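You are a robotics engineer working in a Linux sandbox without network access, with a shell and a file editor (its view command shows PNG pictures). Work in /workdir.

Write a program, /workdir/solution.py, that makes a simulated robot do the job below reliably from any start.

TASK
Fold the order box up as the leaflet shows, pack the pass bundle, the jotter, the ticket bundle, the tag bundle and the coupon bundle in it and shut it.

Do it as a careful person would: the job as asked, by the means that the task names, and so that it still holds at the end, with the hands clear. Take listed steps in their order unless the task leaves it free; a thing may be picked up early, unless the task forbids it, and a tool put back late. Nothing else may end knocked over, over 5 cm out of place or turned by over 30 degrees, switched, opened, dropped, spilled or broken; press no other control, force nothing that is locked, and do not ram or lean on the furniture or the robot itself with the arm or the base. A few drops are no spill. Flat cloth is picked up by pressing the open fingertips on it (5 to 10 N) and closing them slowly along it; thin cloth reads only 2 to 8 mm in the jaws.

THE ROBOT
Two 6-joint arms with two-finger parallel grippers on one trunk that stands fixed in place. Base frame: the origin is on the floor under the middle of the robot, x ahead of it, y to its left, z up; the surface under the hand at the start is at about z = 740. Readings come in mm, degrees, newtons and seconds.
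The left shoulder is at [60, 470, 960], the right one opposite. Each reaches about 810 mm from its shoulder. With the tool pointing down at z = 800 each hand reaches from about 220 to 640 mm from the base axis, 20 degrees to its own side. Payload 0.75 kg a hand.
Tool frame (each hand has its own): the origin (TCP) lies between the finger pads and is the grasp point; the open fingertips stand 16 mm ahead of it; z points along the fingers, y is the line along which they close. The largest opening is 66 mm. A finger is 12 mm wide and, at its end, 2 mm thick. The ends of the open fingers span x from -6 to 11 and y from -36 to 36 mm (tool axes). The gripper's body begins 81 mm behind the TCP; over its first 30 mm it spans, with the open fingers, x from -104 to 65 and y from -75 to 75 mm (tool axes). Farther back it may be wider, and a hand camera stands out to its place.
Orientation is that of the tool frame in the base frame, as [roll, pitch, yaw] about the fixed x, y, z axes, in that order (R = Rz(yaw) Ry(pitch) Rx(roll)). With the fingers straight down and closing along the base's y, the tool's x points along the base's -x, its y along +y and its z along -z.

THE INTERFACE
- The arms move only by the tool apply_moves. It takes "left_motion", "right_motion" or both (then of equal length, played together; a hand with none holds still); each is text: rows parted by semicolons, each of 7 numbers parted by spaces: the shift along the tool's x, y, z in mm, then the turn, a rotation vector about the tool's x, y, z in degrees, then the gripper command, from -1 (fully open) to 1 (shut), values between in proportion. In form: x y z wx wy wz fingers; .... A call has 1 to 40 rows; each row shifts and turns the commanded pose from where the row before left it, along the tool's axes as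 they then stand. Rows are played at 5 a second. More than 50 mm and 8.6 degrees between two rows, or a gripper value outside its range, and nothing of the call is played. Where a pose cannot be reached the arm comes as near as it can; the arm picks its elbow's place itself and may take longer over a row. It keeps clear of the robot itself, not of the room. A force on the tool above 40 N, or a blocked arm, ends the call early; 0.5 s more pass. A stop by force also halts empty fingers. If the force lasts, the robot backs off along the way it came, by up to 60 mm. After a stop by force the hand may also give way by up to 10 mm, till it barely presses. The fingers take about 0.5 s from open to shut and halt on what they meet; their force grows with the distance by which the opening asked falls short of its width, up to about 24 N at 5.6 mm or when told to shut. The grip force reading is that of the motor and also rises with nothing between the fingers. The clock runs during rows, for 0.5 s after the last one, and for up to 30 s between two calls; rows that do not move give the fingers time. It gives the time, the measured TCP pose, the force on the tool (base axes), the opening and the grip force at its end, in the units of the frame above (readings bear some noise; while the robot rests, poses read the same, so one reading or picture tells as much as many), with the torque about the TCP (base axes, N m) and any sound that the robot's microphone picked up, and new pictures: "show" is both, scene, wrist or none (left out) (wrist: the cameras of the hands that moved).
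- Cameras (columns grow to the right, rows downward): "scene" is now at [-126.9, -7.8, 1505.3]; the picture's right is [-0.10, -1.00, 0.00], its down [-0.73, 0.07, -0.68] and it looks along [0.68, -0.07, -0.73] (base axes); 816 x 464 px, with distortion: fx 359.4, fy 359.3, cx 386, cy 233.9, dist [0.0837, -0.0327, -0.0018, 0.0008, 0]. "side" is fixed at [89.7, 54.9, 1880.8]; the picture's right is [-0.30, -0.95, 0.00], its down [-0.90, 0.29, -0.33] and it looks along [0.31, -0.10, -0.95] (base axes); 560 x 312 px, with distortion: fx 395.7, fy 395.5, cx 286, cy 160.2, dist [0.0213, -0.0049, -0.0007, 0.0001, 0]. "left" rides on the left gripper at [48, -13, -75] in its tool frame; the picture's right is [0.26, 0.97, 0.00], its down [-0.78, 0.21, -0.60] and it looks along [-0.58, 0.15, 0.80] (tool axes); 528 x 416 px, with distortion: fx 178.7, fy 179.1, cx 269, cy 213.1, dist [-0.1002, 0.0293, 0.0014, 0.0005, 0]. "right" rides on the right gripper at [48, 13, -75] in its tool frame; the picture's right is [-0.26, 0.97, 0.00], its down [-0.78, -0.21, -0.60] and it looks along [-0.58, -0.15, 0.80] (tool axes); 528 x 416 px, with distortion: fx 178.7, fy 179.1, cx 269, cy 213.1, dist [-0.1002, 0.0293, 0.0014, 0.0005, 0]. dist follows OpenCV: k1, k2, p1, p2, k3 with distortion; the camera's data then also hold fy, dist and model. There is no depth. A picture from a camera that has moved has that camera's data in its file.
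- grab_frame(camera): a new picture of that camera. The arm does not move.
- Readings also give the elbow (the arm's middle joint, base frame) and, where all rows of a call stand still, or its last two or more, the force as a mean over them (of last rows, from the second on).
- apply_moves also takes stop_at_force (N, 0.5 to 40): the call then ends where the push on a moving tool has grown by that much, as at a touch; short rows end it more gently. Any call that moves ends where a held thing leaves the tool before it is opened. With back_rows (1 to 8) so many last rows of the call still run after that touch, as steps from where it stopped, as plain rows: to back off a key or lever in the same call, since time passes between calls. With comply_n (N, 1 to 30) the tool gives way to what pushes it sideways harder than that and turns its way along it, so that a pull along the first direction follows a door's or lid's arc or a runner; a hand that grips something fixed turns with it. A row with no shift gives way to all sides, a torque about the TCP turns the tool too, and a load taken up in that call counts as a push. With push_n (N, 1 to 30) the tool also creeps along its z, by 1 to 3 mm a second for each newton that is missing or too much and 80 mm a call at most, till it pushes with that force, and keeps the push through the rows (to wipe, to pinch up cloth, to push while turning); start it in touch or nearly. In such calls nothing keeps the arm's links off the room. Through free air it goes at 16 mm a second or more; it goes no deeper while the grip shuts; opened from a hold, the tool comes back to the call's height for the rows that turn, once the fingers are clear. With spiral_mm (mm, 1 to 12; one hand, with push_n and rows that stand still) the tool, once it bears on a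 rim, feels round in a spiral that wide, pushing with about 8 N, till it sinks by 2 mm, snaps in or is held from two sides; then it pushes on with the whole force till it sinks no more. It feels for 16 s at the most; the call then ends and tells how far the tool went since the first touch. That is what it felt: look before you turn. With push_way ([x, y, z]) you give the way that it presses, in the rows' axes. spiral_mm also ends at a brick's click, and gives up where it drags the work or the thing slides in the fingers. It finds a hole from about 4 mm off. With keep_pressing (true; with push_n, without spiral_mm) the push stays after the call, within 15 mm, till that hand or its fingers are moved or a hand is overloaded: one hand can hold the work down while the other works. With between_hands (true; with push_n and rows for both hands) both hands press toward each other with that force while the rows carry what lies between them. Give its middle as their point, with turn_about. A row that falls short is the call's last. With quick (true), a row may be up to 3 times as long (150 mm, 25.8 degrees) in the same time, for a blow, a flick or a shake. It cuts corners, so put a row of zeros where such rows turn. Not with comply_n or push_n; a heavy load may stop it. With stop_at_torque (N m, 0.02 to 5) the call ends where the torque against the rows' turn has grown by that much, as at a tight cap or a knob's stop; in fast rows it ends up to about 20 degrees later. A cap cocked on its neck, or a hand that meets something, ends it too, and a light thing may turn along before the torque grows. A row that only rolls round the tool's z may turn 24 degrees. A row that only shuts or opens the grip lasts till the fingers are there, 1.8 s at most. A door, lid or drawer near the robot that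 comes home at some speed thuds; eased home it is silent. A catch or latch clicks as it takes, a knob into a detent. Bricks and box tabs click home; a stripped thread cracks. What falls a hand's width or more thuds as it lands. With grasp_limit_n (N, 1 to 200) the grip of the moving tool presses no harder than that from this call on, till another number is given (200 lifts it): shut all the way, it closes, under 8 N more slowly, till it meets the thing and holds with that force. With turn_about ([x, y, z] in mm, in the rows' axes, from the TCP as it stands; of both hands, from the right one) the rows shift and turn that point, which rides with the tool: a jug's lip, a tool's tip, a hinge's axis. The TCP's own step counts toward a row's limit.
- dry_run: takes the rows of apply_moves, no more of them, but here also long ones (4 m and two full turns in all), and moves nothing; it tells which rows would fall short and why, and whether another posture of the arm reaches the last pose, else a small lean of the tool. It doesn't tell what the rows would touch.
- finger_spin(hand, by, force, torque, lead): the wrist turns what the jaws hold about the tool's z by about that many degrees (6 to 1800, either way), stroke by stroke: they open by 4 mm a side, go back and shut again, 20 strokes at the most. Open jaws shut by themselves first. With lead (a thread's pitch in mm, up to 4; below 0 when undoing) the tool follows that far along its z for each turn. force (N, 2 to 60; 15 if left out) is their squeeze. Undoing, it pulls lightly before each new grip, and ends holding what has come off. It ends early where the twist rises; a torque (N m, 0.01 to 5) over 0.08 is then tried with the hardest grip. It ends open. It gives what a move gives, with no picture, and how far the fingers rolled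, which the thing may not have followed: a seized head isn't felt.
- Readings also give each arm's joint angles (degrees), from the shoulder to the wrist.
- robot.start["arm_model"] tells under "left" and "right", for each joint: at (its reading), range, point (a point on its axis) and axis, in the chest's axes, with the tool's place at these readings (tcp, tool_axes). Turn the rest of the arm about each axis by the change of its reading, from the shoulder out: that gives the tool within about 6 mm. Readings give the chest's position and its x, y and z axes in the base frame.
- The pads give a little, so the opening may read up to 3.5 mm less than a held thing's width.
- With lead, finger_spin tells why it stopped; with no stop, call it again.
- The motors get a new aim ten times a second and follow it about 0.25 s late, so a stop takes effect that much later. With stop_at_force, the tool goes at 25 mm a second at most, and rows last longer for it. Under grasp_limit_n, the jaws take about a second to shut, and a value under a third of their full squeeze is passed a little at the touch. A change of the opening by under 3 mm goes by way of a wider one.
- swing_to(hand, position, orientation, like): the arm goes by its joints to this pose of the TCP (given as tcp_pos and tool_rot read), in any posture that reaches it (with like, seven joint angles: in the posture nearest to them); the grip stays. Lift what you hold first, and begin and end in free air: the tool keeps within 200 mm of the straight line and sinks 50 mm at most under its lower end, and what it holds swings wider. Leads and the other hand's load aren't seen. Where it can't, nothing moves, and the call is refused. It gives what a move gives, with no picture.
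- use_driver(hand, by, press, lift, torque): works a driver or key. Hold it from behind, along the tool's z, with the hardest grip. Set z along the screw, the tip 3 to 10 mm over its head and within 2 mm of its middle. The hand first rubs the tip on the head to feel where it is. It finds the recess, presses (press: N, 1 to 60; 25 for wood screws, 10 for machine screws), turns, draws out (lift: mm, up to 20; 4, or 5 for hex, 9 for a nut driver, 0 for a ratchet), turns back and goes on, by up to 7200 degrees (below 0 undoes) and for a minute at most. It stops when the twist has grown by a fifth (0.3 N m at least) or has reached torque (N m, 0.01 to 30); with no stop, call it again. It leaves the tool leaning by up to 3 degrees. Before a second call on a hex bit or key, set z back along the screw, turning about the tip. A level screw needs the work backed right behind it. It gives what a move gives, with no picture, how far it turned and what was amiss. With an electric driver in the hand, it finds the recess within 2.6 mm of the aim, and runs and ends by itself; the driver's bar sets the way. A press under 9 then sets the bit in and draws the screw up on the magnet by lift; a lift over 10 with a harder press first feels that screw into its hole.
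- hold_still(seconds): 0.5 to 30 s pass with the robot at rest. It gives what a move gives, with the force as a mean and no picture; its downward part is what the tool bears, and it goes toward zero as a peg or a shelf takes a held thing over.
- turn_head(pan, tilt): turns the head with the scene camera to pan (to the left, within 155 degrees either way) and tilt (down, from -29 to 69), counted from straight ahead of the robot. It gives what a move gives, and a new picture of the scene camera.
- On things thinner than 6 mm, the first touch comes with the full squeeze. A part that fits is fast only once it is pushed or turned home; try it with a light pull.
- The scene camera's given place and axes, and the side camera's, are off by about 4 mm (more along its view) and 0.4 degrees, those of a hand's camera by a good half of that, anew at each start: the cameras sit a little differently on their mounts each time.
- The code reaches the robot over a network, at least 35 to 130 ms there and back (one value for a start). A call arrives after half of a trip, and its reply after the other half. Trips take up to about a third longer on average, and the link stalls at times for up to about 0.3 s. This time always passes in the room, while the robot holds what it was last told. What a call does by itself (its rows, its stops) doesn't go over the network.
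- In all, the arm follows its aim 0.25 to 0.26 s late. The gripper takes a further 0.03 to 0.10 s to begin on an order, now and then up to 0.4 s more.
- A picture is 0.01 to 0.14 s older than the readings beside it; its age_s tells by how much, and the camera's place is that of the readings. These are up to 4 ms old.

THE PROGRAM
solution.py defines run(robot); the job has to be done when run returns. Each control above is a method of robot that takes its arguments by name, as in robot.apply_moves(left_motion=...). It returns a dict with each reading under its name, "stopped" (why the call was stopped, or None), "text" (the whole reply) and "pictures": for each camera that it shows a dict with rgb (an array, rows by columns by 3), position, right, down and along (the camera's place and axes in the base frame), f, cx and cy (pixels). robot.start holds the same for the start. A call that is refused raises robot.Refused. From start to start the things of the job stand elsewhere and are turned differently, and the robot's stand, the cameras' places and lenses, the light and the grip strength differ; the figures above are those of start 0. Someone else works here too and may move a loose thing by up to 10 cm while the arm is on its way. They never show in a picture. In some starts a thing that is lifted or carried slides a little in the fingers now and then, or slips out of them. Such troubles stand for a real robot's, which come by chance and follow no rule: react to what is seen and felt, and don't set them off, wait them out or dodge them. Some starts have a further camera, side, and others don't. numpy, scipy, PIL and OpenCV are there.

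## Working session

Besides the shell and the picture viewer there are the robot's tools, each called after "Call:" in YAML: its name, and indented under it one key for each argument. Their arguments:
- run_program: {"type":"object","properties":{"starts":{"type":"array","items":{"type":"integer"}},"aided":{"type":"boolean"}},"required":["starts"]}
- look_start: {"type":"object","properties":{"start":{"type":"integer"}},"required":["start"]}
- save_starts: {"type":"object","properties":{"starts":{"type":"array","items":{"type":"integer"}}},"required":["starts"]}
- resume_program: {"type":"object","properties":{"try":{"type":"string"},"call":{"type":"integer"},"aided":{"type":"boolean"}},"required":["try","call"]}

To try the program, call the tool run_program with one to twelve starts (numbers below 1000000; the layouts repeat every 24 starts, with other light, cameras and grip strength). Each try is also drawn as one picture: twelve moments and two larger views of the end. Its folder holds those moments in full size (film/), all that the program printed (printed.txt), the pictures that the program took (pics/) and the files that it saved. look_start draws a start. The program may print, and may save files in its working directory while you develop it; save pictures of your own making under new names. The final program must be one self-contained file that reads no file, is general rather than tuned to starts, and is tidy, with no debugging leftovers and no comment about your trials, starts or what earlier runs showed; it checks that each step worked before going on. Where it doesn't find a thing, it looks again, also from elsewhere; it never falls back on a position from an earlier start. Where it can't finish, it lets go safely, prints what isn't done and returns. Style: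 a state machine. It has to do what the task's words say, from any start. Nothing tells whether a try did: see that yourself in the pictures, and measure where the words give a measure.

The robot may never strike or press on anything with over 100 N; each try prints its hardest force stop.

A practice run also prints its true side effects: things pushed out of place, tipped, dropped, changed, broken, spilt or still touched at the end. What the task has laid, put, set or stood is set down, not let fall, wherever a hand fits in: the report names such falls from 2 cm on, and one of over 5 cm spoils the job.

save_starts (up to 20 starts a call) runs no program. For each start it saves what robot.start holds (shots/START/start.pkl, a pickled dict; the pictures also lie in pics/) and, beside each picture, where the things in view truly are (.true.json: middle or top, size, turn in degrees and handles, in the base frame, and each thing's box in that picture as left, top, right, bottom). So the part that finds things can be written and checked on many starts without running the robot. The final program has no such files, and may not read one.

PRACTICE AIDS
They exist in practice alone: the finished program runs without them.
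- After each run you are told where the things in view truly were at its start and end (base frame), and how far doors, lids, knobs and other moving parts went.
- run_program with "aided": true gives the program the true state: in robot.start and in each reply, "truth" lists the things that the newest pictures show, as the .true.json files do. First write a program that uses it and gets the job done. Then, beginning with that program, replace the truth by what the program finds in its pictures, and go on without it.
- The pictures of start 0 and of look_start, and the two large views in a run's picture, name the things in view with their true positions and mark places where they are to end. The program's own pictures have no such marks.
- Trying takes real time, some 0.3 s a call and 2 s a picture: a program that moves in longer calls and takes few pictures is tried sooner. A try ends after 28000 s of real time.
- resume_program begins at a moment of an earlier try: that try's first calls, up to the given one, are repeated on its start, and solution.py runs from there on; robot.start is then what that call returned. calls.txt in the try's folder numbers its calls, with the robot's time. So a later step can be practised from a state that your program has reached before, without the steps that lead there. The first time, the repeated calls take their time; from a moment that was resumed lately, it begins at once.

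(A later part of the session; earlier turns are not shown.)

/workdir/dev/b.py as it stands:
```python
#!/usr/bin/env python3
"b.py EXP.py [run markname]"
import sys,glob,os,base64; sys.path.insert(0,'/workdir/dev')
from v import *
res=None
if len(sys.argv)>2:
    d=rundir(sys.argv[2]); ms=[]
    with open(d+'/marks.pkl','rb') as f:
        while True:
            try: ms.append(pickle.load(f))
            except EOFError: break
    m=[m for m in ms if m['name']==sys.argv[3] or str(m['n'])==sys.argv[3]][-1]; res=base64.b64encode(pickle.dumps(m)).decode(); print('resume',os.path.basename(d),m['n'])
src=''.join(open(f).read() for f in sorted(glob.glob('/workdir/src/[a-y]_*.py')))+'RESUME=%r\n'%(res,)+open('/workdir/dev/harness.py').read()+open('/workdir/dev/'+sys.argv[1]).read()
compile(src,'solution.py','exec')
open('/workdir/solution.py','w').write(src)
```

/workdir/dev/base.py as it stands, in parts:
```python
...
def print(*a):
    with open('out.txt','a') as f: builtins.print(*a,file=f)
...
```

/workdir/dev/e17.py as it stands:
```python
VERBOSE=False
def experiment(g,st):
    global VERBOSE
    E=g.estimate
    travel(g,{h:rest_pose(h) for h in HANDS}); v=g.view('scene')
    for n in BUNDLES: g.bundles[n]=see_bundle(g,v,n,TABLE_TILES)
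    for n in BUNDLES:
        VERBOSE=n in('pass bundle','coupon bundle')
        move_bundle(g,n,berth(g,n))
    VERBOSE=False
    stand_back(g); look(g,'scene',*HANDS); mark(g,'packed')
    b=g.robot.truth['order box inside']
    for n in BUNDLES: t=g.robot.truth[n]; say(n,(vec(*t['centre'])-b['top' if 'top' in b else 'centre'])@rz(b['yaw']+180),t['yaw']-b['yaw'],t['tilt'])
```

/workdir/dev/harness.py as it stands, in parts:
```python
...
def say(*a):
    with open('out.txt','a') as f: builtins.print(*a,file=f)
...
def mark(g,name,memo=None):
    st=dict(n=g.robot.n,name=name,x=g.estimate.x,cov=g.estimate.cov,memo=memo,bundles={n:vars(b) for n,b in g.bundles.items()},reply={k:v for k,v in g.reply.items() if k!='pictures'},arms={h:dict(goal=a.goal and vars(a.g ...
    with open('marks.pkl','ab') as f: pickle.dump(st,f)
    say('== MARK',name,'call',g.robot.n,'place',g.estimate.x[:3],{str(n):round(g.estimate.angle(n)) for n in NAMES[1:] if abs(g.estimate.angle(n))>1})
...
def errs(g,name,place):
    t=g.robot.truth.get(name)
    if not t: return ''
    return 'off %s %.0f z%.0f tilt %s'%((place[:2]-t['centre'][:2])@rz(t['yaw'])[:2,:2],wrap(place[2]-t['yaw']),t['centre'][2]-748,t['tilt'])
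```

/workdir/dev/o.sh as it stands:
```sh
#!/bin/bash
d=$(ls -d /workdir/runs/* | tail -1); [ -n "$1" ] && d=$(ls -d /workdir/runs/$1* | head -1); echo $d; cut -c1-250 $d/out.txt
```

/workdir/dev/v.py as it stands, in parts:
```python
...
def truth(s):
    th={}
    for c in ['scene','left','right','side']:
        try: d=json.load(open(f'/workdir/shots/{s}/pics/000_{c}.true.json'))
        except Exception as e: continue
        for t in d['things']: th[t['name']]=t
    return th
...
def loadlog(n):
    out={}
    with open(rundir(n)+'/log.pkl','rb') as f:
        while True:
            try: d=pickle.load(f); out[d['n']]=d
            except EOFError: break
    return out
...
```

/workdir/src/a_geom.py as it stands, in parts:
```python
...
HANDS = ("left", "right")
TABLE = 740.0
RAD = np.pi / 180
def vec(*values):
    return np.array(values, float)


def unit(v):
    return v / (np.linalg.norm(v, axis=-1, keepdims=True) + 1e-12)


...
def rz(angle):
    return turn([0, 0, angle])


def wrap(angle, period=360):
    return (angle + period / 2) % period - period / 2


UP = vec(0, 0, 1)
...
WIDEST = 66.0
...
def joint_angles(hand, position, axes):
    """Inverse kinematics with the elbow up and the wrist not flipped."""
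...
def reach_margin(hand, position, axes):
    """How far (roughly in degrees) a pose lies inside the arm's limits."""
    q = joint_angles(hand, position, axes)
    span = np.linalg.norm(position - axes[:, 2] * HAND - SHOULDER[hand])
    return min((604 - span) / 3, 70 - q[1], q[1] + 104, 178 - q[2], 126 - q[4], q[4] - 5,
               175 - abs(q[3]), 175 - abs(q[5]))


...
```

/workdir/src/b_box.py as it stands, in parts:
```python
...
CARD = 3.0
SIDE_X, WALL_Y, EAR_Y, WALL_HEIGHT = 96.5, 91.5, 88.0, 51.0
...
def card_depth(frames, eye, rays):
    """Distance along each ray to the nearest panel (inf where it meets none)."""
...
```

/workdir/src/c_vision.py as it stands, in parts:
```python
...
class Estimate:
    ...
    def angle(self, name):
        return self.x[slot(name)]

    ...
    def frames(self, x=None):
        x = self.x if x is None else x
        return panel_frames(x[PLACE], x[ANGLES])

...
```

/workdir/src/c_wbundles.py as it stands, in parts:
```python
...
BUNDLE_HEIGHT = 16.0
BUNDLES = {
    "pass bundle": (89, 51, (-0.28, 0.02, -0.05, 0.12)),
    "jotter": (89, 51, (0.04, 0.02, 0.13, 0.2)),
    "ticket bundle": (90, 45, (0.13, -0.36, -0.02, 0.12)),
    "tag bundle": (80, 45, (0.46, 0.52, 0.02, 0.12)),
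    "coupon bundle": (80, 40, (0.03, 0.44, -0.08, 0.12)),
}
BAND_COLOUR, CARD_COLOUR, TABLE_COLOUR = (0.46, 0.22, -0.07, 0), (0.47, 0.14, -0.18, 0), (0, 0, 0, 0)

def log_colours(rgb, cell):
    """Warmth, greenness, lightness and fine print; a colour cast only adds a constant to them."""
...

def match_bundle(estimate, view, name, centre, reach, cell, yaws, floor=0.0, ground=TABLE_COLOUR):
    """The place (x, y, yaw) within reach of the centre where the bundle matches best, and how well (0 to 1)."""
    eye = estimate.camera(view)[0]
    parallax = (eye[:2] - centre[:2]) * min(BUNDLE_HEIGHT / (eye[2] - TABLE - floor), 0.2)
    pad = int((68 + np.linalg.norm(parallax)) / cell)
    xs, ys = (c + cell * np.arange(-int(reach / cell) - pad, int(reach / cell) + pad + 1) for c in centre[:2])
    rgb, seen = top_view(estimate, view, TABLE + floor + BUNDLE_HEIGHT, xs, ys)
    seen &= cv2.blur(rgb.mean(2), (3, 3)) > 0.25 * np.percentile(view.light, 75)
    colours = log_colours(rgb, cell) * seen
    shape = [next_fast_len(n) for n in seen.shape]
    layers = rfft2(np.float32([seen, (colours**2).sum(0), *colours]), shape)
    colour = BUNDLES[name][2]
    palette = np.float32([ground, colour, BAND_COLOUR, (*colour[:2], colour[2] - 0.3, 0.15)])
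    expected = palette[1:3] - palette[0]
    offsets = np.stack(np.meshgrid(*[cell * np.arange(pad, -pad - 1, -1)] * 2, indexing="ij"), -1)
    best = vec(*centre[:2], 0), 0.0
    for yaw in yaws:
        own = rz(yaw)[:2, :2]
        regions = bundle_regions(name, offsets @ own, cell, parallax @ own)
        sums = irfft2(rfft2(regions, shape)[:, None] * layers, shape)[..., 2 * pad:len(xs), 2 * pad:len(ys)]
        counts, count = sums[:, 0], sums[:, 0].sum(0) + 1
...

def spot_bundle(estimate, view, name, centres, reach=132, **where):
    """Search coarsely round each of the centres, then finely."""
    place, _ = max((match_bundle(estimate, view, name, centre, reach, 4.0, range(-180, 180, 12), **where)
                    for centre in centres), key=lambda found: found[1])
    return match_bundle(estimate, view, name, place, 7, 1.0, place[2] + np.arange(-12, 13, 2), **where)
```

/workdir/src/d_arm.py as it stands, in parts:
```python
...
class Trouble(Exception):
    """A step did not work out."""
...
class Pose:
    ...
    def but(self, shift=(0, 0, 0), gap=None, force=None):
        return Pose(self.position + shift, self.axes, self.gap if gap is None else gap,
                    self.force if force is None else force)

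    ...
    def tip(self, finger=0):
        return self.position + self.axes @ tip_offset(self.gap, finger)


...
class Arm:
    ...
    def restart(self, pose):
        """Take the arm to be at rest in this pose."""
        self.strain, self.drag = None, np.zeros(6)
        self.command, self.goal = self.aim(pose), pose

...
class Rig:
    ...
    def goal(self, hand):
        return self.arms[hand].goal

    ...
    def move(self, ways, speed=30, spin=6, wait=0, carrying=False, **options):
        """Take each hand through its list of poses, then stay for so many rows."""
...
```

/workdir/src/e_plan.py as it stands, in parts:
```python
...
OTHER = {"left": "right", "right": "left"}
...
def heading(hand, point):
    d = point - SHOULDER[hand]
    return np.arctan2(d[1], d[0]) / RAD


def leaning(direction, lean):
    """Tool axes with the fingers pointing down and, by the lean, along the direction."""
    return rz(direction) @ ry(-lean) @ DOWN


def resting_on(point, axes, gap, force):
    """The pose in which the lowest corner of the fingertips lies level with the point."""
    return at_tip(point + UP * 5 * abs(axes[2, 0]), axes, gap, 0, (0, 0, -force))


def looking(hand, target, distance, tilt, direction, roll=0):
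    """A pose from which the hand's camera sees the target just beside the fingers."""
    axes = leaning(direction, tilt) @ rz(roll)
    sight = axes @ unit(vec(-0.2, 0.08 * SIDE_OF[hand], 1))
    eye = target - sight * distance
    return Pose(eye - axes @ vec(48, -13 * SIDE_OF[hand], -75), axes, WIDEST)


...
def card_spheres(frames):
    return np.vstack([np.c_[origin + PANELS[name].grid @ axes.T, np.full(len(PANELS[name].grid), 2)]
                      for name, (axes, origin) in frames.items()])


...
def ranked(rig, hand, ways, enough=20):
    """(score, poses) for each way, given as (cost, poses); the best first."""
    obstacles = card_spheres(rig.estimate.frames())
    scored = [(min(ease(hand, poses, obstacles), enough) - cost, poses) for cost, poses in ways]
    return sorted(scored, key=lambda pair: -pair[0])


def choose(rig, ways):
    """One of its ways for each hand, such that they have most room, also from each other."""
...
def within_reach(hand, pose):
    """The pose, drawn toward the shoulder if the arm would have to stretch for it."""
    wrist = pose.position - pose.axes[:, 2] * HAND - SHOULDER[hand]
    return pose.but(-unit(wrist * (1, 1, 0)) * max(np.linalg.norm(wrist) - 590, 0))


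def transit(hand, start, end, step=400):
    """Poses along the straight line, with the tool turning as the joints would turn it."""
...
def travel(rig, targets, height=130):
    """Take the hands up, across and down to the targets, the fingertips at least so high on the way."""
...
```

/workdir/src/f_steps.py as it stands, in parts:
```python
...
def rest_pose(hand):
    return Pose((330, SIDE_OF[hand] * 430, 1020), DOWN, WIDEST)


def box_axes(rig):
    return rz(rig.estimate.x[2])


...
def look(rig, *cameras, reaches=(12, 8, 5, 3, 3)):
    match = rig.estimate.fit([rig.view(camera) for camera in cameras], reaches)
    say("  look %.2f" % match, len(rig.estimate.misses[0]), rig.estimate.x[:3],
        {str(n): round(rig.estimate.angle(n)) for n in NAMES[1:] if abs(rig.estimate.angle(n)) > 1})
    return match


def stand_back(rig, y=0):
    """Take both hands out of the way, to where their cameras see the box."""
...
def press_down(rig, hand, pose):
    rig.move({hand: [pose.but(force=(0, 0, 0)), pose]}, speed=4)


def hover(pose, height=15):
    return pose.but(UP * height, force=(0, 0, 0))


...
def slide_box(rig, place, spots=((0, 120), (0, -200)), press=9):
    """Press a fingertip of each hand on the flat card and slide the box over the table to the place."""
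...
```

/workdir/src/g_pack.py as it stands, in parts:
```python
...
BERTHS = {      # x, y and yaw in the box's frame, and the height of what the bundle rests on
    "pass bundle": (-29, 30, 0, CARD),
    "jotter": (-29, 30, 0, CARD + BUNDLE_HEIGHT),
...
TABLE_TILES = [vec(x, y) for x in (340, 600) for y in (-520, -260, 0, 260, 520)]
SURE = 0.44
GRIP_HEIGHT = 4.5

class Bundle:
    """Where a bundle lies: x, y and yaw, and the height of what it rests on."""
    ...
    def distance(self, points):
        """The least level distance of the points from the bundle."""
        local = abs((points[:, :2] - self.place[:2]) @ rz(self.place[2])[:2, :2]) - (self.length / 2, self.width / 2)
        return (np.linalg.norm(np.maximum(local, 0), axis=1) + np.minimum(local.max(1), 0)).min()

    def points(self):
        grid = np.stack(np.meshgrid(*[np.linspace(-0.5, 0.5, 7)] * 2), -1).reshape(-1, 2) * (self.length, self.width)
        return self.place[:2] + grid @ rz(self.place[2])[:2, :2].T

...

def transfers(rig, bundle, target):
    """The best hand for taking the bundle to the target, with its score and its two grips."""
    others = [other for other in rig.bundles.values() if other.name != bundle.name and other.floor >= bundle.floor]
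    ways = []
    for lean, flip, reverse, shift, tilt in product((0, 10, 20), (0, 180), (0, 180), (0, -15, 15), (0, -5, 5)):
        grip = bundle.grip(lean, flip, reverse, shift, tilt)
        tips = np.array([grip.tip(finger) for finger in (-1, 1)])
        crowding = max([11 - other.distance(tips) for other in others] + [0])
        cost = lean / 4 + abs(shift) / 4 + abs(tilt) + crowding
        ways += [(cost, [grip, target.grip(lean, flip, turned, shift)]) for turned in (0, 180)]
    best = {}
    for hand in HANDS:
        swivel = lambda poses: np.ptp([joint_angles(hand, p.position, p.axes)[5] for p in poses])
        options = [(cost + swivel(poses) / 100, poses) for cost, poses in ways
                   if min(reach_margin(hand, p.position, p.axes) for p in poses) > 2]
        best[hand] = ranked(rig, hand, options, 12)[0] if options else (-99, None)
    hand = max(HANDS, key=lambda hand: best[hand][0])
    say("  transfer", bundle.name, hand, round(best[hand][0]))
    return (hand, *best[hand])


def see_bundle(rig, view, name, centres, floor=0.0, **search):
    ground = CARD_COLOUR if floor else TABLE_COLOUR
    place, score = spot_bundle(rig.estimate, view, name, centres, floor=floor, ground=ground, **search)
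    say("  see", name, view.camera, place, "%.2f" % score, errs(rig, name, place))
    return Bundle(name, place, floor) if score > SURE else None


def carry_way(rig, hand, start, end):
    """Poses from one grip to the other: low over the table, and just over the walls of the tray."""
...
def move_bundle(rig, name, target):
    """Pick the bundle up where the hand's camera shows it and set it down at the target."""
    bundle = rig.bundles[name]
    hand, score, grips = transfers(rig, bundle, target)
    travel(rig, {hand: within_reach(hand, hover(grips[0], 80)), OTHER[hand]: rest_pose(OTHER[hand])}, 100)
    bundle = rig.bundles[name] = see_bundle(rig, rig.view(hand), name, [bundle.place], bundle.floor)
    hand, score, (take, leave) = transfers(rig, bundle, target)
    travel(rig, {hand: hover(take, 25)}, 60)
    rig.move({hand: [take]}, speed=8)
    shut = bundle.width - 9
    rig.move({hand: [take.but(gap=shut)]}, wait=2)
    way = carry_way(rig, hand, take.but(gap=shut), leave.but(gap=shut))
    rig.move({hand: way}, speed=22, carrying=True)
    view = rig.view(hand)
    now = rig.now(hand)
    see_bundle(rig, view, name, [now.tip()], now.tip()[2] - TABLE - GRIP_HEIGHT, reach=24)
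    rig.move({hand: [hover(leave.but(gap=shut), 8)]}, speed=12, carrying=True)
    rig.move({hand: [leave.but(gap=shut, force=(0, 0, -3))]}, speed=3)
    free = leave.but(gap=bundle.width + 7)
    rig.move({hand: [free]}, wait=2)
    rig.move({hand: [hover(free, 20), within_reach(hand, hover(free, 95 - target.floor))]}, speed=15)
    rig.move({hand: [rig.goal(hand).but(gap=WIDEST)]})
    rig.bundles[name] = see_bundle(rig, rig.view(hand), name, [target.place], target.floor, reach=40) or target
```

View /workdir/pics/m.png

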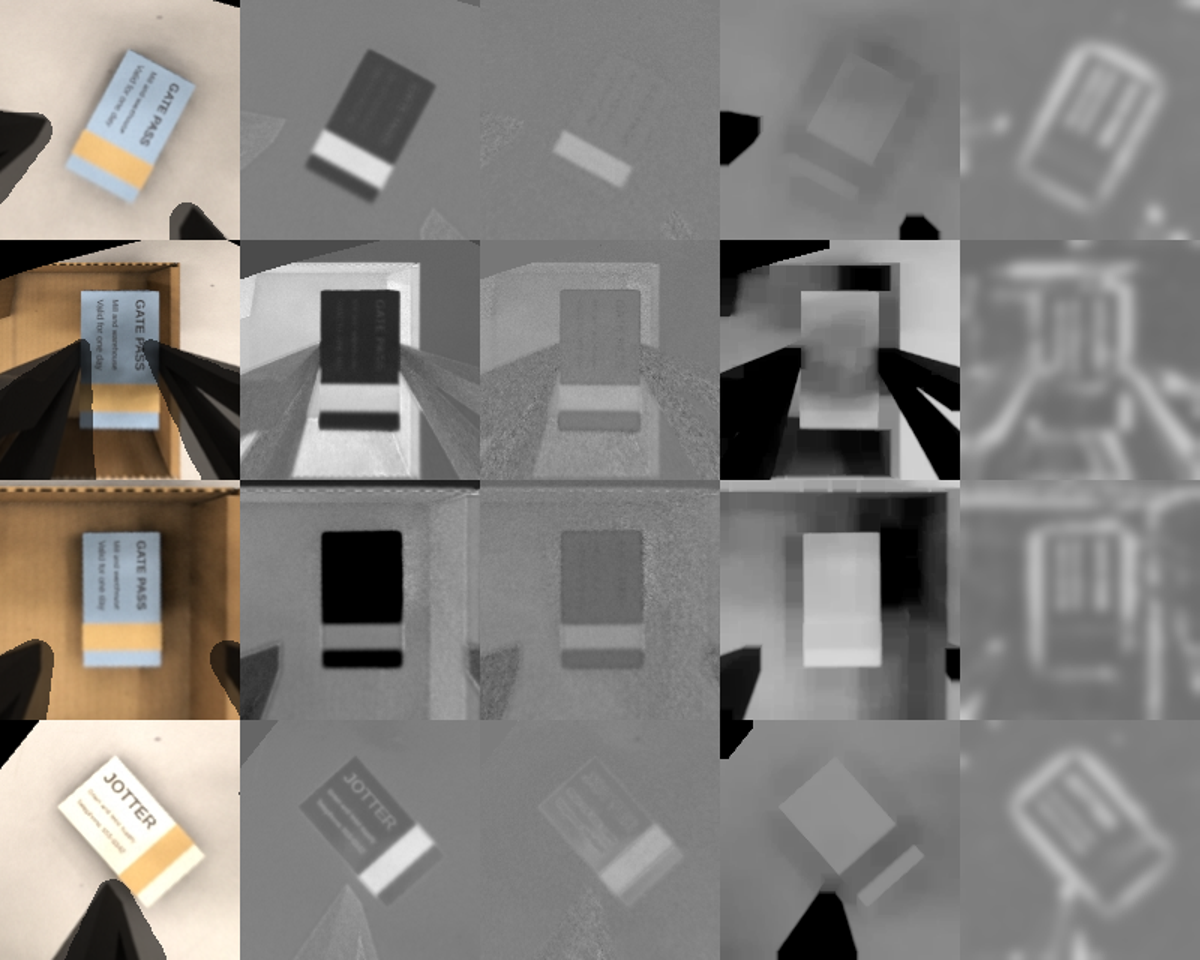

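```bash
cd /workdir && cat > dev/sub.py <<'EOF'
def sub(f,a,b):
    f='/workdir/'+f; s=open(f).read(); assert a in s,(f,a); open(f,'w').write(s.replace(a,b))
def between(f,a,b,new):
    f='/workdir/'+f; s=open(f).read(); i=s.index(a); j=s.index(b,i+1) if b else len(s); open(f,'w').write(s[:i]+new+s[j:])
EOF
python3 - <<'EOF'
exec(open('/workdir/dev/sub.py').read())
f='src/c_wbundles.py'
sub(f,'BAND_COLOUR, CARD_COLOUR, TABLE_COLOUR = (0.46, 0.22, -0.07, 0), (0.47, 0.14, -0.18, 0), (0, 0, 0, 0)','''BAND_COLOUR = (0.46, 0.22, -0.07, 0.03)
ON_TABLE = (0, 0, -0.03, 0.07), (1, 1, 1, 0.8)            # the ground's colour, and the scales' weights
ON_CARD = (0.5, 0.14, -0.45, 0), (1, 1, 0.35, 0)''')
sub(f,'ground=TABLE_COLOUR','ground=ON_TABLE')
sub(f,'colours = log_colours(rgb, cell) * seen','colours = log_colours(rgb, cell) * seen * np.reshape(ground[1], (4, 1, 1))')
sub(f,'np.float32([ground, colour, BAND_COLOUR, (*colour[:2], colour[2] - 0.3, 0.15)])','np.float32([ground[0], colour, BAND_COLOUR, (*colour[:2], colour[2] - 0.3, 0.15)]) * np.float32(ground[1])')
sub(f,'0.25 * np.percentile','0.18 * np.percentile')
f='src/g_pack.py'
between(f,'    "pass bundle": (-29','}','''    "pass bundle": (39, 13, 90, CARD),
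    "jotter": (39, 13, 90, CARD + BUNDLE_HEIGHT),
    "ticket bundle": (-42, 13, 90, CARD),
    "tag bundle": (-42, 13, 90, CARD + BUNDLE_HEIGHT),
    "coupon bundle": (-3, -61, 0, CARD),
''')
sub(f,'CARD_COLOUR if floor else TABLE_COLOUR','ON_CARD if floor else ON_TABLE')
sub(f,'GRIP_HEIGHT = 4.5','GRIP_HEIGHT = 2.5')
sub(f,'SURE = 0.44','SURE = 0.4')
between(f,'    rig.move({hand: [take]}, speed=8)',None,'''    take = take.but(shortfall(rig, hand))
    rig.move({hand: [hover(take, 6), hover(take, -5.5)]}, speed=6)
    height = rig.now(hand).position[2] - take.position[2] + GRIP_HEIGHT
    say("  touch %.1f" % height)
    shut = bundle.width - 9
    take = hover(take, height)
    rig.move({hand: [take, take, take.but(gap=shut)]}, wait=2)
    way = carry_way(rig, hand, take.but(gap=shut), leave.but(gap=shut))
    rig.move({hand: way}, speed=22, carrying=True)
    view = rig.view(hand)
    now = rig.now(hand)
    see_bundle(rig, view, name, [now.tip()], now.tip()[2] - TABLE - GRIP_HEIGHT, reach=24)
    leave = leave.but(shortfall(rig, hand))
    rig.move({hand: [hover(way[-1], 0).but(shortfall(rig, hand)), hover(leave.but(gap=shut), 8)]}, speed=12, carrying=True)
    rig.move({hand: [leave.but(gap=shut, force=(0, 0, -3))]}, speed=3)
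    free = leave.but(gap=bundle.width + 6)
    rig.move({hand: [free]}, wait=2)
    rig.move({hand: [hover(free, 20), within_reach(hand, hover(free, 95 - target.floor))]}, speed=15)
    rig.move({hand: [rig.goal(hand).but(gap=WIDEST)]})
    rig.bundles[name] = see_bundle(rig, rig.view(hand), name, [target.place], target.floor, reach=40) or target
''')
sub('src/f_steps.py','def hover(pose','''def shortfall(rig, hand):
    """How far, on the level, the hand has come to rest off its goal."""
    return (rig.goal(hand).position - rig.now(hand).position) * (1, 1, 0)


def hover(pose''')
EOF
python3 dev/b.py e17.py 36 seated
```

```text
resume 036_start2 196
```

Call:
resume_program:
  try: "036_start2"
  call: 196
  aided: true

```text
start 2: the program ran to its end; ended at 462 s after 47 calls; force stops 0; side effects: tag bundle was let fall 3 cm into its place; picture: runs/041_start2/film.png
truly, at the start (base frame, mm): order box middle [411.0, 80.0, 741.0], turned -172.0 degrees; pass bundle middle [373.0, 376.0, 748.0], turned -28.0 degrees; order box inside top [411.0, 78.0, 743.0], turned -172.0 degrees; jotter middle [561.0, 384.0, 748.0], turned 42.0 degrees; ticket bundle middle [626.0, -300.0, 748.0], turned -62.0 degrees; tag bundle middle [332.0, -444.0, 748.0], turned 96.0 degrees; coupon bundle middle [509.0, -386.0, 748.0], turned -136.0 degrees; order box right lid wing middle [332.0, -166.0, 741.0], turned to 0.0 degrees (shut 90.0, open 0.0); order box right front ear middle [274.0, 180.0, 741.0], turned to -0.0 degrees (shut 90.0, open 0.0); order box right back ear middle [306.0, -52.0, 741.0], turned to 0.0 degrees (shut 90.0, open 0.0); order box right side middle [289.0, 63.0, 741.0], turned to 0.0 degrees (shut 90.0, open 0.0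); order box front wall middle [394.0, 196.0, 741.0], turned to -0.0 degrees (shut 90.0, open 0.0); order box lid middle [442.0, -147.0, 741.0], turned to 0.0 degrees (shut 90.0, open 0.0); order box wall top middle [390.0, 225.0, 741.0], turned to -0.0 degrees (shut 90.0, open 0.0); order box back wall middle [427.0, -36.0, 741.0], turned to -0.0 degrees (shut 90.0, open 0.0); order box inner wall middle [387.0, 253.0, 741.0], turned to -0.0 degrees (shut 90.0, open 0.0)
truly, at the end (base frame, mm): order box middle [400.0, 8.0, 741.0], turned -180.0 degrees; pass bundle middle [440.0, 20.0, 751.0], turned -90.0 degrees; order box inside top [400.0, 6.0, 743.0], turned -180.0 degrees; jotter middle [439.0, 25.0, 767.0], turned 93.0 degrees; ticket bundle middle [358.0, 17.0, 751.0], turned -89.0 degrees; tag bundle middle [334.0, -389.0, 750.0], turned 95.0 degrees; coupon bundle middle [509.0, -386.0, 748.0], turned -136.0 degrees; order box lid flap middle [402.0, -329.0, 742.0], turned to -0.1 degrees (shut 90.0, open 0.0); order box right lid wing middle [289.0, -226.0, 742.0], turned to 0.4 degrees (shut 90.0, open 0.0); order box lid middle [401.0, -222.0, 742.0], turned to -0.0 degrees (shut 90.0, open 0.0); order box left lid wing middle [513.0, -224.0, 742.0], turned to 0.3 degrees (shut 90.0, open 0.0); order box back wall middle [400.0, -110.0, 742.0], turned to 0.0 degrees (shut 90.0, open 0.0); order box right back ear middle [332.0, -85.0, 767.0], turned to 81.4 degrees (shut 90.0, open 0.0); order box left back ear middle [469.0, -83.0, 767.0], turned to 84.2 degrees (shut 90.0, open 0.0); order box right side middle [303.0, 7.0, 767.0], turned to 89.2 degrees (shut 90.0, open 0.0); order box left side middle [497.0, 8.0, 767.0], turned to 89.1 degrees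 (shut 90.0, open 0.0)
truly, parts that move: order box right lid wing turns from 90 (shut) to 0 (open) degrees: 0 at the start, 0 to 0.4 on the way, 0.4 at the end; order box right front ear turns from 90 (shut) to 0 (open) degrees: -0 at the start, -0 to -0 on the way, -0 at the end; order box right back ear turns from 90 (shut) to 0 (open) degrees: 0 at the start, 0 to 81.4 on the way, 81.4 at the end; order box right side turns from 90 (shut) to 0 (open) degrees: 0 at the start, 0 to 89.2 on the way, 89.2 at the end; order box front wall turns from 90 (shut) to 0 (open) degrees: -0 at the start, -0 to 89.4 on the way, 89.4 at the end; order box lid turns from 90 (shut) to 0 (open) degrees: 0 at the start, 0 to 0.1 on the way, -0 at the end; order box wall top turns from 90 (shut) to 0 (open) degrees: -0 at the start, -0 to 89.9 on the way, 89.9 at the end; order box back wall turns from 90 (shut) to 0 (open) degrees: -0 at the start, -0.1 to -0 on the way, 0 at the end
```

```bash
cd /workdir && dev/o.sh | grep -v TRUTH
```

```text
/workdir/runs/041_start2
  see pass bundle scene [372. 367. -32.] 0.67 off [ 3.3 -8.4] -4 z0 tilt 0
  see jotter scene [558. 381.  38.] 0.66 off [-4.2 -0.2] -4 z0 tilt 0
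  see ticket bundle scene [ 621. -304.  -64.] 0.70 off [ 1.2 -6.3] -2 z0 tilt 0
  see tag bundle scene [ 328. -446.   94.] 0.80 off [-1.6  4.2] -2 z0 tilt 0
  see coupon bundle scene [ 503. -388. -136.] 0.72 off [ 5.7 -2.7] 0 z0 tilt 0
  transfer pass bundle left 9
199 t381 l tip [-24.  364.2  83.9] err [0.2 1.6 0.5] 0.4 F [ 2.3 -0.3  2.3] gap 64.5 0.0  
199 t381 r tip [ -69.5 -433.5  267.1] err [1.6 0.5 3.1] 0.4 F [ 0.1  0.6 -1.4] gap 65.7 0.1  
  see pass bundle left [375. 372. -28.] 0.78 off [ 3.6 -2.6] 0 z0 tilt 0
  transfer pass bundle left 9
201 t383 l tip [-20.9 370.3  30.7] err [0.4 2.7 2.3] 0.6 F [ 1.  -1.1  1.8] gap 64.5 0.0  
202 t384 l tip [-21.4 367.4   2. ] err [0.3 2.5 4.1] 0.5 F [-6.8  4.7 23. ] gap 64.5 0.1  
  touch 1.1
203 t387 l tip [-23.  368.    3.2] err [-1.3  3.1 -1.2] 0.6 F [ 0.3 -0.1 -0.2] gap 50.0 28.1  
204 t392 l tip [36.5 14.4 67.9] err [-2.5  2.2 -1.6] 0.3 F [-7.2  7.1 -0.8] gap 50.0 28.2  
  see pass bundle left [434.1  18.5 -90. ] 0.82 off [ 4.5 -2.9] 0 z65 tilt 0
206 t394 l tip [40.1 11.2 11.9] err [-1.3  1.2 -2.4] 0.6 F [ 1.1 -1.   1. ] gap 50.0 28.3  
207 t395 l tip [39.5 11.5  5.5] err [-2.   1.5 -0.8] 0.4 F [0.  0.1 6.4] gap 50.0 28.1  
208 t396 l tip [41.2  9.3  8. ] err [-0.3 -0.6  1.6] 0.3 F [ 1.5 -1.2 -2.1] gap 56.9 0.0  
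209 t398 l tip [39.6 10.6 96.7] err [-1.9  0.6 -1.6] 0.6 F [ 0.1 -1.5 -2.5] gap 56.9 0.0  
210 t399 l tip [39.3 10.9 96.9] err [-2.1  0.9 -1.4] 0.6 F [0.9 0.8 0.8] gap 65.9 0.1  
  see pass bundle left [436.6  17.1 -90. ] 0.92 off [ 2.9 -3.4] 0 z3 tilt 0
  transfer jotter left 9
  see jotter left [559. 384.  36.] 0.57 off [-1.5  1.3] -6 z0 tilt 0
  transfer jotter left 9
  touch 1.6
  see jotter left [ 422.3    4.7 -178. ] 0.58 off [-20.4  16.8] 89 z66 tilt 1
  see jotter left [435.6  20.1  92. ] 0.81 off [-4.7  3.7] -1 z19 tilt 0
  transfer ticket bundle right -26
  see ticket bundle right [ 622. -306.  -64.] 0.83 off [ 3.4 -6.3] -2 z0 tilt 0
  transfer ticket bundle right -27
  touch 1.8
  see ticket bundle right [353.   19.9 -88. ] 0.88 off [ 3.  -2.1] 0 z64 tilt 5
  see ticket bundle right [355.6  14.  -90. ] 0.91 off [ 2.9 -2.5] -1 z3 tilt 0
  transfer tag bundle right 11
  see tag bundle right [ 326. -446.   96.] 0.79 off [-1.4  6.2] 0 z0 tilt 0
  transfer tag bundle right 11
  touch -0.5
243 t462 r tip [ -64.8 -332.8   29.8] err [ -22.8 -345.6  -39.7] 4.3 F [ 3.6  3.  -2.5] gap 35.7 0.2 stopped in row 10 (right hand): the held thing left the tool; the comm 
Traceback (most recent call last):
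  File "solution.py", line 1289, in run
    try: experiment(g,st)
         ~~~~~~~~~~^^^^^^
  File "solution.py", line 1314, in experiment
    move_bundle(g,n,berth(g,n))
    ~~~~~~~~~~~^^^^^^^^^^^^^^^^
  File "solution.py", line 1188, in move_bundle
    rig.move({hand: way}, speed=22, carrying=True)
    ~~~~~~~~^^^^^^^^^^^^^^^^^^^^^^^^^^^^^^^^^^^^^^
  File "solution.py", line 718, in move
    raise Stopped(stop)
<run_path>.Stopped: stopped in row 10 (right hand): the held thing left the tool; the commanded pose is now the measured one
```

```bash
cd /workdir && python3 - <<'EOF'
exec(open('/workdir/dev/v.py').read())
L=loadlog(41)
for n in list(range(226,244)):
    d=L[n]; print(n,d['call'],d['t'],d['right_tcp_pos'],d['right_finger_gap'],d['right_grip_force'],d['right_wrist_force'],d.get('stopped'))
print(L[243]['text'])
EOF
python3 dev/m.py 41 239r 231r 236r cols=3
```

```text
226 grab_frame 424.9 [612.8, -272.9, 837.2] 60.1 0.1 [-4.0, -1.4, 0.6] None
227 apply_moves 431.2 [634.4, -317.5, 781.9] 60.1 0.2 [-10.8, -1.7, 1.5] None
228 apply_moves 433.0 [634.6, -317.3, 756.0] 60.9 3.7 [-15.7, -3.4, 10.0] None
229 apply_moves 434.7 [634.4, -318.0, 757.5] 44.7 27.8 [10.1, 2.0, -0.3] None
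230 apply_moves 440.5 [351.7, 7.5, 823.3] 44.7 28.1 [-2.8, -4.2, 1.9] None
231 grab_frame 440.5 [351.7, 7.5, 823.3] 44.7 28.1 [-2.8, -4.2, 1.9] None
232 apply_moves 442.5 [354.5, 2.0, 768.5] 44.7 27.6 [0.4, 0.8, 1.2] None
233 apply_moves 443.7 [354.5, 2.0, 763.4] 44.5 27.5 [-3.9, -5.2, 8.7] None
234 apply_moves 444.9 [354.4, 1.7, 761.2] 50.6 0.0 [1.5, 2.1, -3.7] None
235 apply_moves 446.8 [355.1, 2.7, 852.3] 50.6 0.1 [0.5, 0.6, -3.8] None
236 apply_moves 447.8 [355.5, 2.4, 853.1] 65.5 0.2 [1.5, 2.1, -3.9] None
237 grab_frame 447.8 [355.5, 2.4, 853.1] 65.5 0.2 [1.5, 2.1, -3.9] None
238 apply_moves 453.9 [335.5, -439.2, 838.8] 59.6 0.1 [1.6, 0.0, 1.7] None
239 grab_frame 453.9 [335.5, -439.2, 838.8] 59.6 0.1 [1.6, 0.0, 1.7] None
240 apply_moves 455.5 [333.5, -438.8, 782.3] 59.6 0.1 [0.8, -0.2, 2.2] None
241 apply_moves 457.2 [332.6, -437.5, 755.3] 58.0 0.1 [-9.3, -1.1, 25.6] None
242 apply_moves 459.0 [332.0, -437.3, 757.1] 44.1 27.8 [3.4, 0.1, -0.3] None
243 apply_moves 461.6 [338.2, -317.6, 785.6] 35.7 0.2 [3.6, 3.0, -2.5] stopped in row 10 (right hand): the held thing left the tool; the commanded pose is now the measured one
t: 461.6
left_tcp_pos: [328.4, 437.4, 1019.7]
left_tool_rot: [177.5, -1.0, -179.3]
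left_wrist_force: [2.1, 0.1, 1.0]
left_torque: [0.02, 0.12, -0.02]
left_finger_gap: 65.9
left_grip_force: 0.1
left_joint angles: [8.6, -15.2, 0.0, 114.0, -2.3, 82.6, 9.6]
left_elbow: [39.0, 472.9, 1265.0]
right_tcp_pos: [338.2, -317.6, 785.6]
right_tool_rot: [-178.3, -0.3, -86.9]
right_wrist_force: [3.6, 3.0, -2.5]
right_torque: [-0.01, 0.05, -0.06]
right_finger_gap: 35.7
right_grip_force: 0.2
right_joint angles: [29.4, 16.2, 0.0, 129.0, -1.9, 33.4, -62.3]
right_elbow: [183.0, -401.0, 1232.1]
right joints allow a turn about the tool's z of: [230.0, -110.0]
chest position: [-0.0, -0.0, 960.0]
chest axes: [[1.0, 0.0, 0.0], [0.0, 1.0, 0.0], [0.0, 0.0, 1.0]]
head pan, tilt: [9.7, 42.7]
stopped in row 10 (right hand): the held thing left the tool; the commanded pose is now the measured one
no none
```

View /workdir/pics/m.png

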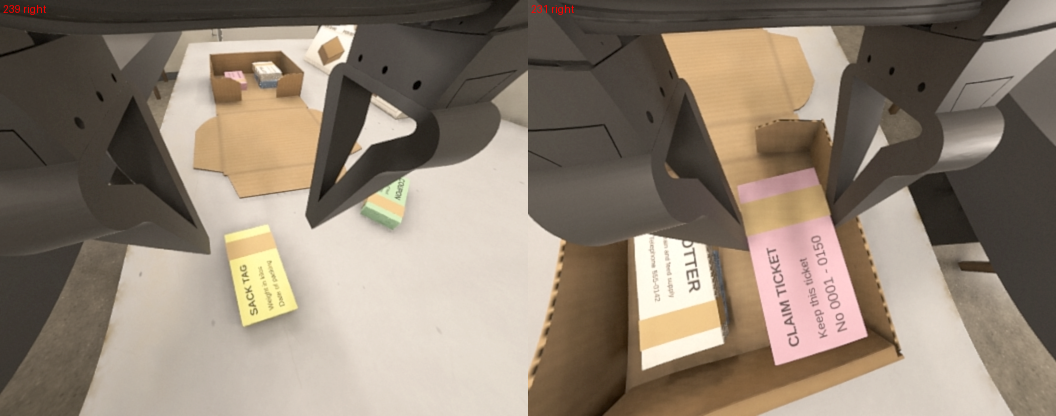

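```bash
cd /workdir && python3 - <<'EOF'
exec(open('/workdir/dev/sub.py').read())
between('src/c_wbundles.py','def spot_bundle',None,'''def spot_bundle(estimate, view, name, centres, reach, yaws, **where):
    """Search coarsely round each of the centres, then finely."""
    place, _ = max((match_bundle(estimate, view, name, centre, reach, 4.0, yaws, **where) for centre in centres),
                   key=lambda found: found[1])
    return match_bundle(estimate, view, name, place, 7, 1.0, place[2] + np.arange(-12, 13, 2), **where)


''')
between('src/g_pack.py','def transfers',None,'''def in_tray(rig, point):
    """How far the point lies inside the tray's walls (below zero: outside)."""
    local = abs((point[:2] - rig.estimate.x[:2]) @ box_axes(rig)[:2, :2]) - (SIDE_X, WALL_Y)
    return -np.linalg.norm(np.maximum(local, 0)) - min(local.max(), 0)


def floor_under(rig, name, place):
    """The height of what a bundle at this place rests on."""
    for other in rig.bundles.values():
        if other.name != name and other.floor < BUNDLE_HEIGHT and other.distance(place[None]) < -3:
            return other.floor + BUNDLE_HEIGHT
    above = vec(*place[:2], TABLE + 300)
    return CARD if np.isfinite(card_depth(rig.estimate.frames(), above, -UP[None])[0]) else 0.0


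def see_bundle(rig, view, name, centres, reach=132, floor=0.0, yaws=range(-180, 180, 12)):
    """The bundle as this view shows it near one of the centres, on the table or on the card; else None."""
    near_card = [centre for centre in centres if in_tray(rig, centre) > -300 - reach]
    found = [spot_bundle(rig.estimate, view, name, around, reach, yaws, floor=floor, ground=ground)
             for around, ground in ((centres, ON_TABLE), (near_card, ON_CARD)) if around]
    place, score = max(found, key=lambda pair: pair[1])
    rival = max(match_bundle(rig.estimate, view, other, place, 12, 3.0, place[2] + vec(0, 180), floor, ground)[1]
                for other in BUNDLES if other != name for ground in (ON_TABLE, ON_CARD))
    say("  see", name, view.camera, place, "%.2f rival %.2f" % (score, rival), [round(float(f[1]), 2) for f in found], errs(rig, name, place))
    return Bundle(name, place, floor_under(rig, name, place)) if score > max(SURE, rival) else None


def find_bundles(rig, names):
    """Look for the bundles from the head and, as long as one is missing, with the hands' cameras."""
    def search(view, centres):
        for name in names:
            if name not in rig.bundles:
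                bundle = see_bundle(rig, view, name, centres)
                if bundle:
                    rig.bundles[name] = bundle
        return all(name in rig.bundles for name in names)

    for name in names:
        rig.bundles.pop(name, None)
    travel(rig, {hand: rest_pose(hand) for hand in HANDS})
    if search(rig.view("scene"), TABLE_TILES):
        return
    for hand, x, y in (("left", 430, 380), ("right", 430, -400), ("left", *rig.estimate.x[:2]),
                       ("right", 560, -330), ("left", 560, 300), ("right", 330, -220), ("left", 330, 250)):
        target = vec(x, y, TABLE)
        travel(rig, {hand: looking(hand, target, 300, 12, heading(hand, target)), OTHER[hand]: rest_pose(OTHER[hand])})
        if search(rig.view(hand), [target[:2] + corner for corner in product((-125, 125), repeat=2)]):
            return
    raise Trouble("the %s is nowhere to be seen" % next(name for name in names if name not in rig.bundles))


def transfers(rig, bundle, target):
    """The best hand for taking the bundle to the target, with its score and its two grips."""
    others = [other for other in rig.bundles.values() if other.name != bundle.name and other.floor > bundle.floor - 8]
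    ways = []
    for lean, flip, reverse, shift, tilt in product((0, 10, 20), (0, 180), (0, 180), (0, -15, 15), (0, -5, 5)):
        grip = bundle.grip(lean, flip, reverse, shift, tilt)
        tips = np.array([grip.tip(finger) for finger in (-1, 1)])
        crowding = max([11 - other.distance(tips) for other in others] + [0])
        cost = lean / 4 + abs(shift) / 4 + abs(tilt) + crowding
        ways += [(cost, [grip, target.grip(lean, flip, turned, shift)]) for turned in (0, 180)]
    best = {}
    for hand in HANDS:
        swivel = lambda poses: np.ptp([joint_angles(hand, p.position, p.axes)[5] for p in poses])
        options = [(cost + swivel(poses) / 100, poses) for cost, poses in ways
                   if min(reach_margin(hand, p.position, p.axes) for p in poses) > 2]
        best[hand] = ranked(rig, hand, options, 12)[0] if options else (-99, None)
    hand = max(HANDS, key=lambda hand: best[hand][0])
    say("  transfer", bundle.name, hand, round(best[hand][0]))
    return (hand, *best[hand])


def draw_nearer(rig, bundle):
    """Press the fingertips on a bundle that lies too far off to be gripped and draw it toward the shoulder."""
    hand = "left" if bundle.place[1] > 0 else "right"
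    top = vec(*bundle.place[:2], TABLE + bundle.floor + BUNDLE_HEIGHT)
    direction = heading(hand, top)
    things = np.vstack([card_spheres(rig.estimate.frames())[:, :2]]
                       + [other.points() for other in rig.bundles.values() if other.name != bundle.name])
    ways = []
    for swerve, length, lean in product((0, -25, 25, -50, 50), (70, 45), (30, 40, 50)):
        shift = rz(direction + swerve) @ vec(-length, 0, 0)
        room = min(Bundle(bundle.name, bundle.place + shift * t).distance(things) for t in (0.5, 1))
        start = resting_on(top, leaning(direction, lean), 14, 9)
        drag = start.force + 5 * unit(shift)
        ways.append((lean / 5 + shift[0] / 10 - min(room, 15) / 2, [start, start.but(force=drag), start.but(shift, force=drag)]))
    poses = choose(rig, {hand: ways})[hand]
    travel(rig, {hand: hover(poses[0], 20), OTHER[hand]: rest_pose(OTHER[hand])}, 100)
    press_down(rig, hand, poses[0])
    rig.move({hand: poses[1:]}, speed=10)
    rig.move({hand: [hover(poses[-1], 0), hover(poses[-1], 30)]}, speed=10)
    bundle.place[:2] += (poses[-1].position - poses[0].position)[:2]


def take_bundle(rig, hand, bundle, grip):
    """Feel for the floor beside the bundle and close the fingers on it just above."""
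    travel(rig, {hand: hover(grip, 25)}, 60)
    grip = grip.but(shortfall(rig, hand))
    rig.move({hand: [hover(grip, 6), hover(grip, -4)]}, speed=6)
    height = rig.now(hand).position[2] - grip.position[2] + GRIP_HEIGHT
    say("  touch %.1f" % height, rig.reply[hand + "_wrist_force"])
    if height > 9.5:
        raise Trouble("a finger came down on something beside the %s" % bundle.name)
    grip = hover(grip, height)
    rig.move({hand: [grip, grip, grip.but(gap=bundle.width - 9)]}, wait=2)
    if abs(rig.reply[hand + "_finger_gap"] - bundle.width + 1) > 3.5:
        raise Trouble("the fingers did not close on the %s" % bundle.name)


def carry_way(rig, hand, start, end):
    """Poses from one grip to the other: low over the table, and just over the walls of the tray."""
    poses = []
    for pose in [start] + transit(hand, start, end, 20):
        clear = -in_tray(rig, pose.tip()) if rig.estimate.angle("front") > 45 else np.inf
        height = TABLE + GRIP_HEIGHT + np.interp(clear, (70, 110), (66, 28))
        poses.append(within_reach(hand, pose.but(UP * (height - pose.tip()[2]), gap=start.gap, force=(0, 0, 1))))
    return poses


def put_bundle(rig, hand, bundle, grip, target, leave):
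    """Carry the bundle over, allow for how it then sits in the fingers, and set it down."""
    way = carry_way(rig, hand, rig.goal(hand), leave)
    low = max(sum(pose.tip()[2] < TABLE + 35 for pose in way), 1)
    rig.move({hand: way[:low]}, speed=25, carrying=True)
    now = rig.now(hand)
    middle = now.position + now.axes @ grip.axes.T @ (vec(*bundle.place[:2], TABLE + bundle.floor) - grip.position)
    lengthwise = unit(now.axes[:, 0] * (1, 1, 0))
    yaw = np.arctan2(lengthwise[1], lengthwise[0]) / RAD
    held = see_bundle(rig, rig.view(hand), bundle.name, [middle], 24, middle[2] - TABLE, (yaw, yaw + 180))
    slid = (held.place - middle)[:2] @ lengthwise[:2] if held else 0
    say("  slid %.1f" % slid)
    leave = leave.but(-slid * unit(leave.axes[:, 0] * (1, 1, 0)), gap=way[0].gap)
    rig.move({hand: carry_way(rig, hand, way[low - 1], leave) + [hover(leave, 22), hover(leave, 9)]}, speed=22, carrying=True)
    leave = leave.but(shortfall(rig, hand))
    rig.move({hand: [hover(leave, 6), leave.but(force=(0, 0, -3))]}, speed=3)
    say("  down", rig.now(hand).position - leave.position)
    free = leave.but(gap=bundle.width + 6)
    rig.move({hand: [free]}, wait=2)
    rig.move({hand: [hover(free, 20), hover(free, 55 - target.floor),
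                     within_reach(hand, hover(free, 95 - target.floor).but(gap=WIDEST))]}, speed=15, wait=1)


def back_off(rig):
    """Set down whatever is held, open the fingers and take both hands up and away."""
    for hand in HANDS:
        pose = rig.now(hand)
        rig.arms[hand].restart(pose)
        pose = pose.but(gap=min(pose.gap + 10, WIDEST))
        rig.move({hand: [pose, pose]})
        rig.move({hand: [within_reach(hand, hover(pose, max(TABLE + 100 - pose.tip()[2], 0)))]}, speed=15)
    travel(rig, {hand: rest_pose(hand) for hand in HANDS})


def move_bundle(rig, name, target_for):
    """Bring the bundle to its target, picking it up again as often as it slips or lands askew."""
    for _ in range(9):
        if name not in rig.bundles:
            find_bundles(rig, [name])
        bundle, target = rig.bundles[name], target_for(rig, name)
        miss = np.linalg.norm((bundle.place - target.place)[:2]), abs(wrap(bundle.place[2] - target.place[2], 180))
        if miss[0] < 7 and miss[1] < 7:
            bundle.floor = target.floor
            return
        try:
            hand, score, grips = transfers(rig, bundle, target)
            if score < -8:
                draw_nearer(rig, bundle)
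                continue
            travel(rig, {hand: within_reach(hand, hover(grips[0], 85)).but(gap=WIDEST), OTHER[hand]: rest_pose(OTHER[hand])}, 100)
            seen = see_bundle(rig, rig.view(hand), name, [bundle.place], floor=bundle.floor)
            if not seen:
                raise Trouble("the %s is not where it was" % name)
            rig.bundles[name] = seen
            taker, score, grips = transfers(rig, seen, target)
            if np.linalg.norm((seen.place - bundle.place)[:2]) > 25 or taker != hand or score < -8:
                continue
            take_bundle(rig, hand, seen, grips[0])
            put_bundle(rig, hand, seen, grips[0], target, grips[1])
            del rig.bundles[name]
            seen = see_bundle(rig, rig.view(hand), name, [target.place], 40, target.floor)
            if seen:
                rig.bundles[name] = seen
        except Trouble as trouble:
            say("  TROUBLE", trouble)
            rig.bundles.pop(name, None)
            back_off(rig)
    raise Trouble("the %s could not be put in its place" % name)
''')
EOF
cat > dev/e17.py <<'EOF'
VERBOSE=False
def experiment(g,st):
    global VERBOSE
    E=g.estimate
    slide_box(g,vec(412,28,0),spots=((0,50),(0,-200)))
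    find_bundles(g,list(BUNDLES))
    for n in BUNDLES: move_bundle(g,n,berth)
    stand_back(g); look(g,'scene',*HANDS); mark(g,'packed')
    b=g.robot.truth['order box inside']
    for n in BUNDLES: t=g.robot.truth[n]; say(n,(vec(*t['centre'])-b['top' if 'top' in b else 'centre'])@rz(b['yaw']+180),t['yaw']-b['yaw'],t['tilt'])
EOF
python3 dev/b.py e17.py 36 seated
```

```text
resume 036_start2 196
```

Call:
resume_program:
  try: "036_start2"
  call: 196
  aided: true

```text
start 2: the program ran to its end; ended at 511 s after 79 calls; force stops 0; side effects: none; picture: runs/042_start2/film.png
truly, at the start (base frame, mm): order box middle [411.0, 80.0, 741.0], turned -172.0 degrees; pass bundle middle [373.0, 376.0, 748.0], turned -28.0 degrees; order box inside top [411.0, 78.0, 743.0], turned -172.0 degrees; jotter middle [561.0, 384.0, 748.0], turned 42.0 degrees; ticket bundle middle [626.0, -300.0, 748.0], turned -62.0 degrees; tag bundle middle [332.0, -444.0, 748.0], turned 96.0 degrees; coupon bundle middle [509.0, -386.0, 748.0], turned -136.0 degrees; order box right lid wing middle [332.0, -166.0, 741.0], turned to 0.0 degrees (shut 90.0, open 0.0); order box right front ear middle [274.0, 180.0, 741.0], turned to -0.0 degrees (shut 90.0, open 0.0); order box right back ear middle [306.0, -52.0, 741.0], turned to 0.0 degrees (shut 90.0, open 0.0); order box right side middle [289.0, 63.0, 741.0], turned to 0.0 degrees (shut 90.0, open 0.0); order box front wall middle [394.0, 196.0, 741.0], turned to -0.0 degrees (shut 90.0, open 0.0); order box lid middle [442.0, -147.0, 741.0], turned to 0.0 degrees (shut 90.0, open 0.0); order box wall top middle [390.0, 225.0, 741.0], turned to -0.0 degrees (shut 90.0, open 0.0); order box back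 wall middle [427.0, -36.0, 741.0], turned to -0.0 degrees (shut 90.0, open 0.0); order box inner wall middle [387.0, 253.0, 741.0], turned to -0.0 degrees (shut 90.0, open 0.0)
truly, at the end (base frame, mm): order box middle [417.0, 37.0, 741.0], turned 179.0 degrees; pass bundle middle [457.0, 50.0, 751.0], turned -92.0 degrees; order box inside top [417.0, 35.0, 743.0], turned 179.0 degrees; jotter middle [457.0, 52.0, 767.0], turned 92.0 degrees; ticket bundle middle [375.0, 54.0, 751.0], turned -91.0 degrees; tag bundle middle [374.0, 50.0, 767.0], turned 89.0 degrees; coupon bundle middle [415.0, -22.0, 751.0], turned 179.0 degrees; order box wall top middle [419.0, 126.0, 793.0], turned to 89.9 degrees (shut 90.0, open 0.0); order box right back ear middle [346.0, -54.0, 767.0], turned to 81.3 degrees (shut 90.0, open 0.0); order box front wall middle [419.0, 129.0, 767.0], turned to 89.4 degrees (shut 90.0, open 0.0); order box inner wall middle [419.0, 122.0, 767.0], turned to 89.3 degrees (shut 90.0, open 0.0); order box back wall middle [414.0, -80.0, 742.0], turned to 0.0 degrees (shut 90.0, open 0.0); order box lid middle [412.0, -192.0, 742.0], turned to -0.0 degrees (shut 90.0, open 0.0); order box left back ear middle [483.0, -55.0, 767.0], turned to 84.1 degrees (shut 90.0, open 0.0); order box right lid wing middle [300.0, -193.0, 742.0], turned to 0.4 degrees (shut 90.0, open 0.0); order box right side middle [320.0, 39.0, 767.0], turned to 89.2 degrees (shut 90.0, open 0.0)
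truly, parts that move: order box right lid wing turns from 90 (shut) to 0 (open) degrees: 0 at the start, 0 to 0.4 on the way, 0.4 at the end; order box right front ear turns from 90 (shut) to 0 (open) degrees: -0 at the start, -0 to 89.6 on the way, 89.6 at the end; order box right back ear turns from 90 (shut) to 0 (open) degrees: 0 at the start, 0 to 81.4 on the way, 81.3 at the end; order box right side turns from 90 (shut) to 0 (open) degrees: 0 at the start, 0 to 89.2 on the way, 89.2 at the end; order box front wall turns from 90 (shut) to 0 (open) degrees: -0 at the start, -0 to 89.4 on the way, 89.4 at the end; order box lid turns from 90 (shut) to 0 (open) degrees: 0 at the start, 0 to 1.2 on the way, -0 at the end; order box wall top turns from 90 (shut) to 0 (open) degrees: -0 at the start, -0 to 89.9 on the way, 89.9 at the end; order box back wall turns from 90 (shut) to 0 (open) degrees: -0 at the start, -1.5 to -0 on the way, 0 at the end
```

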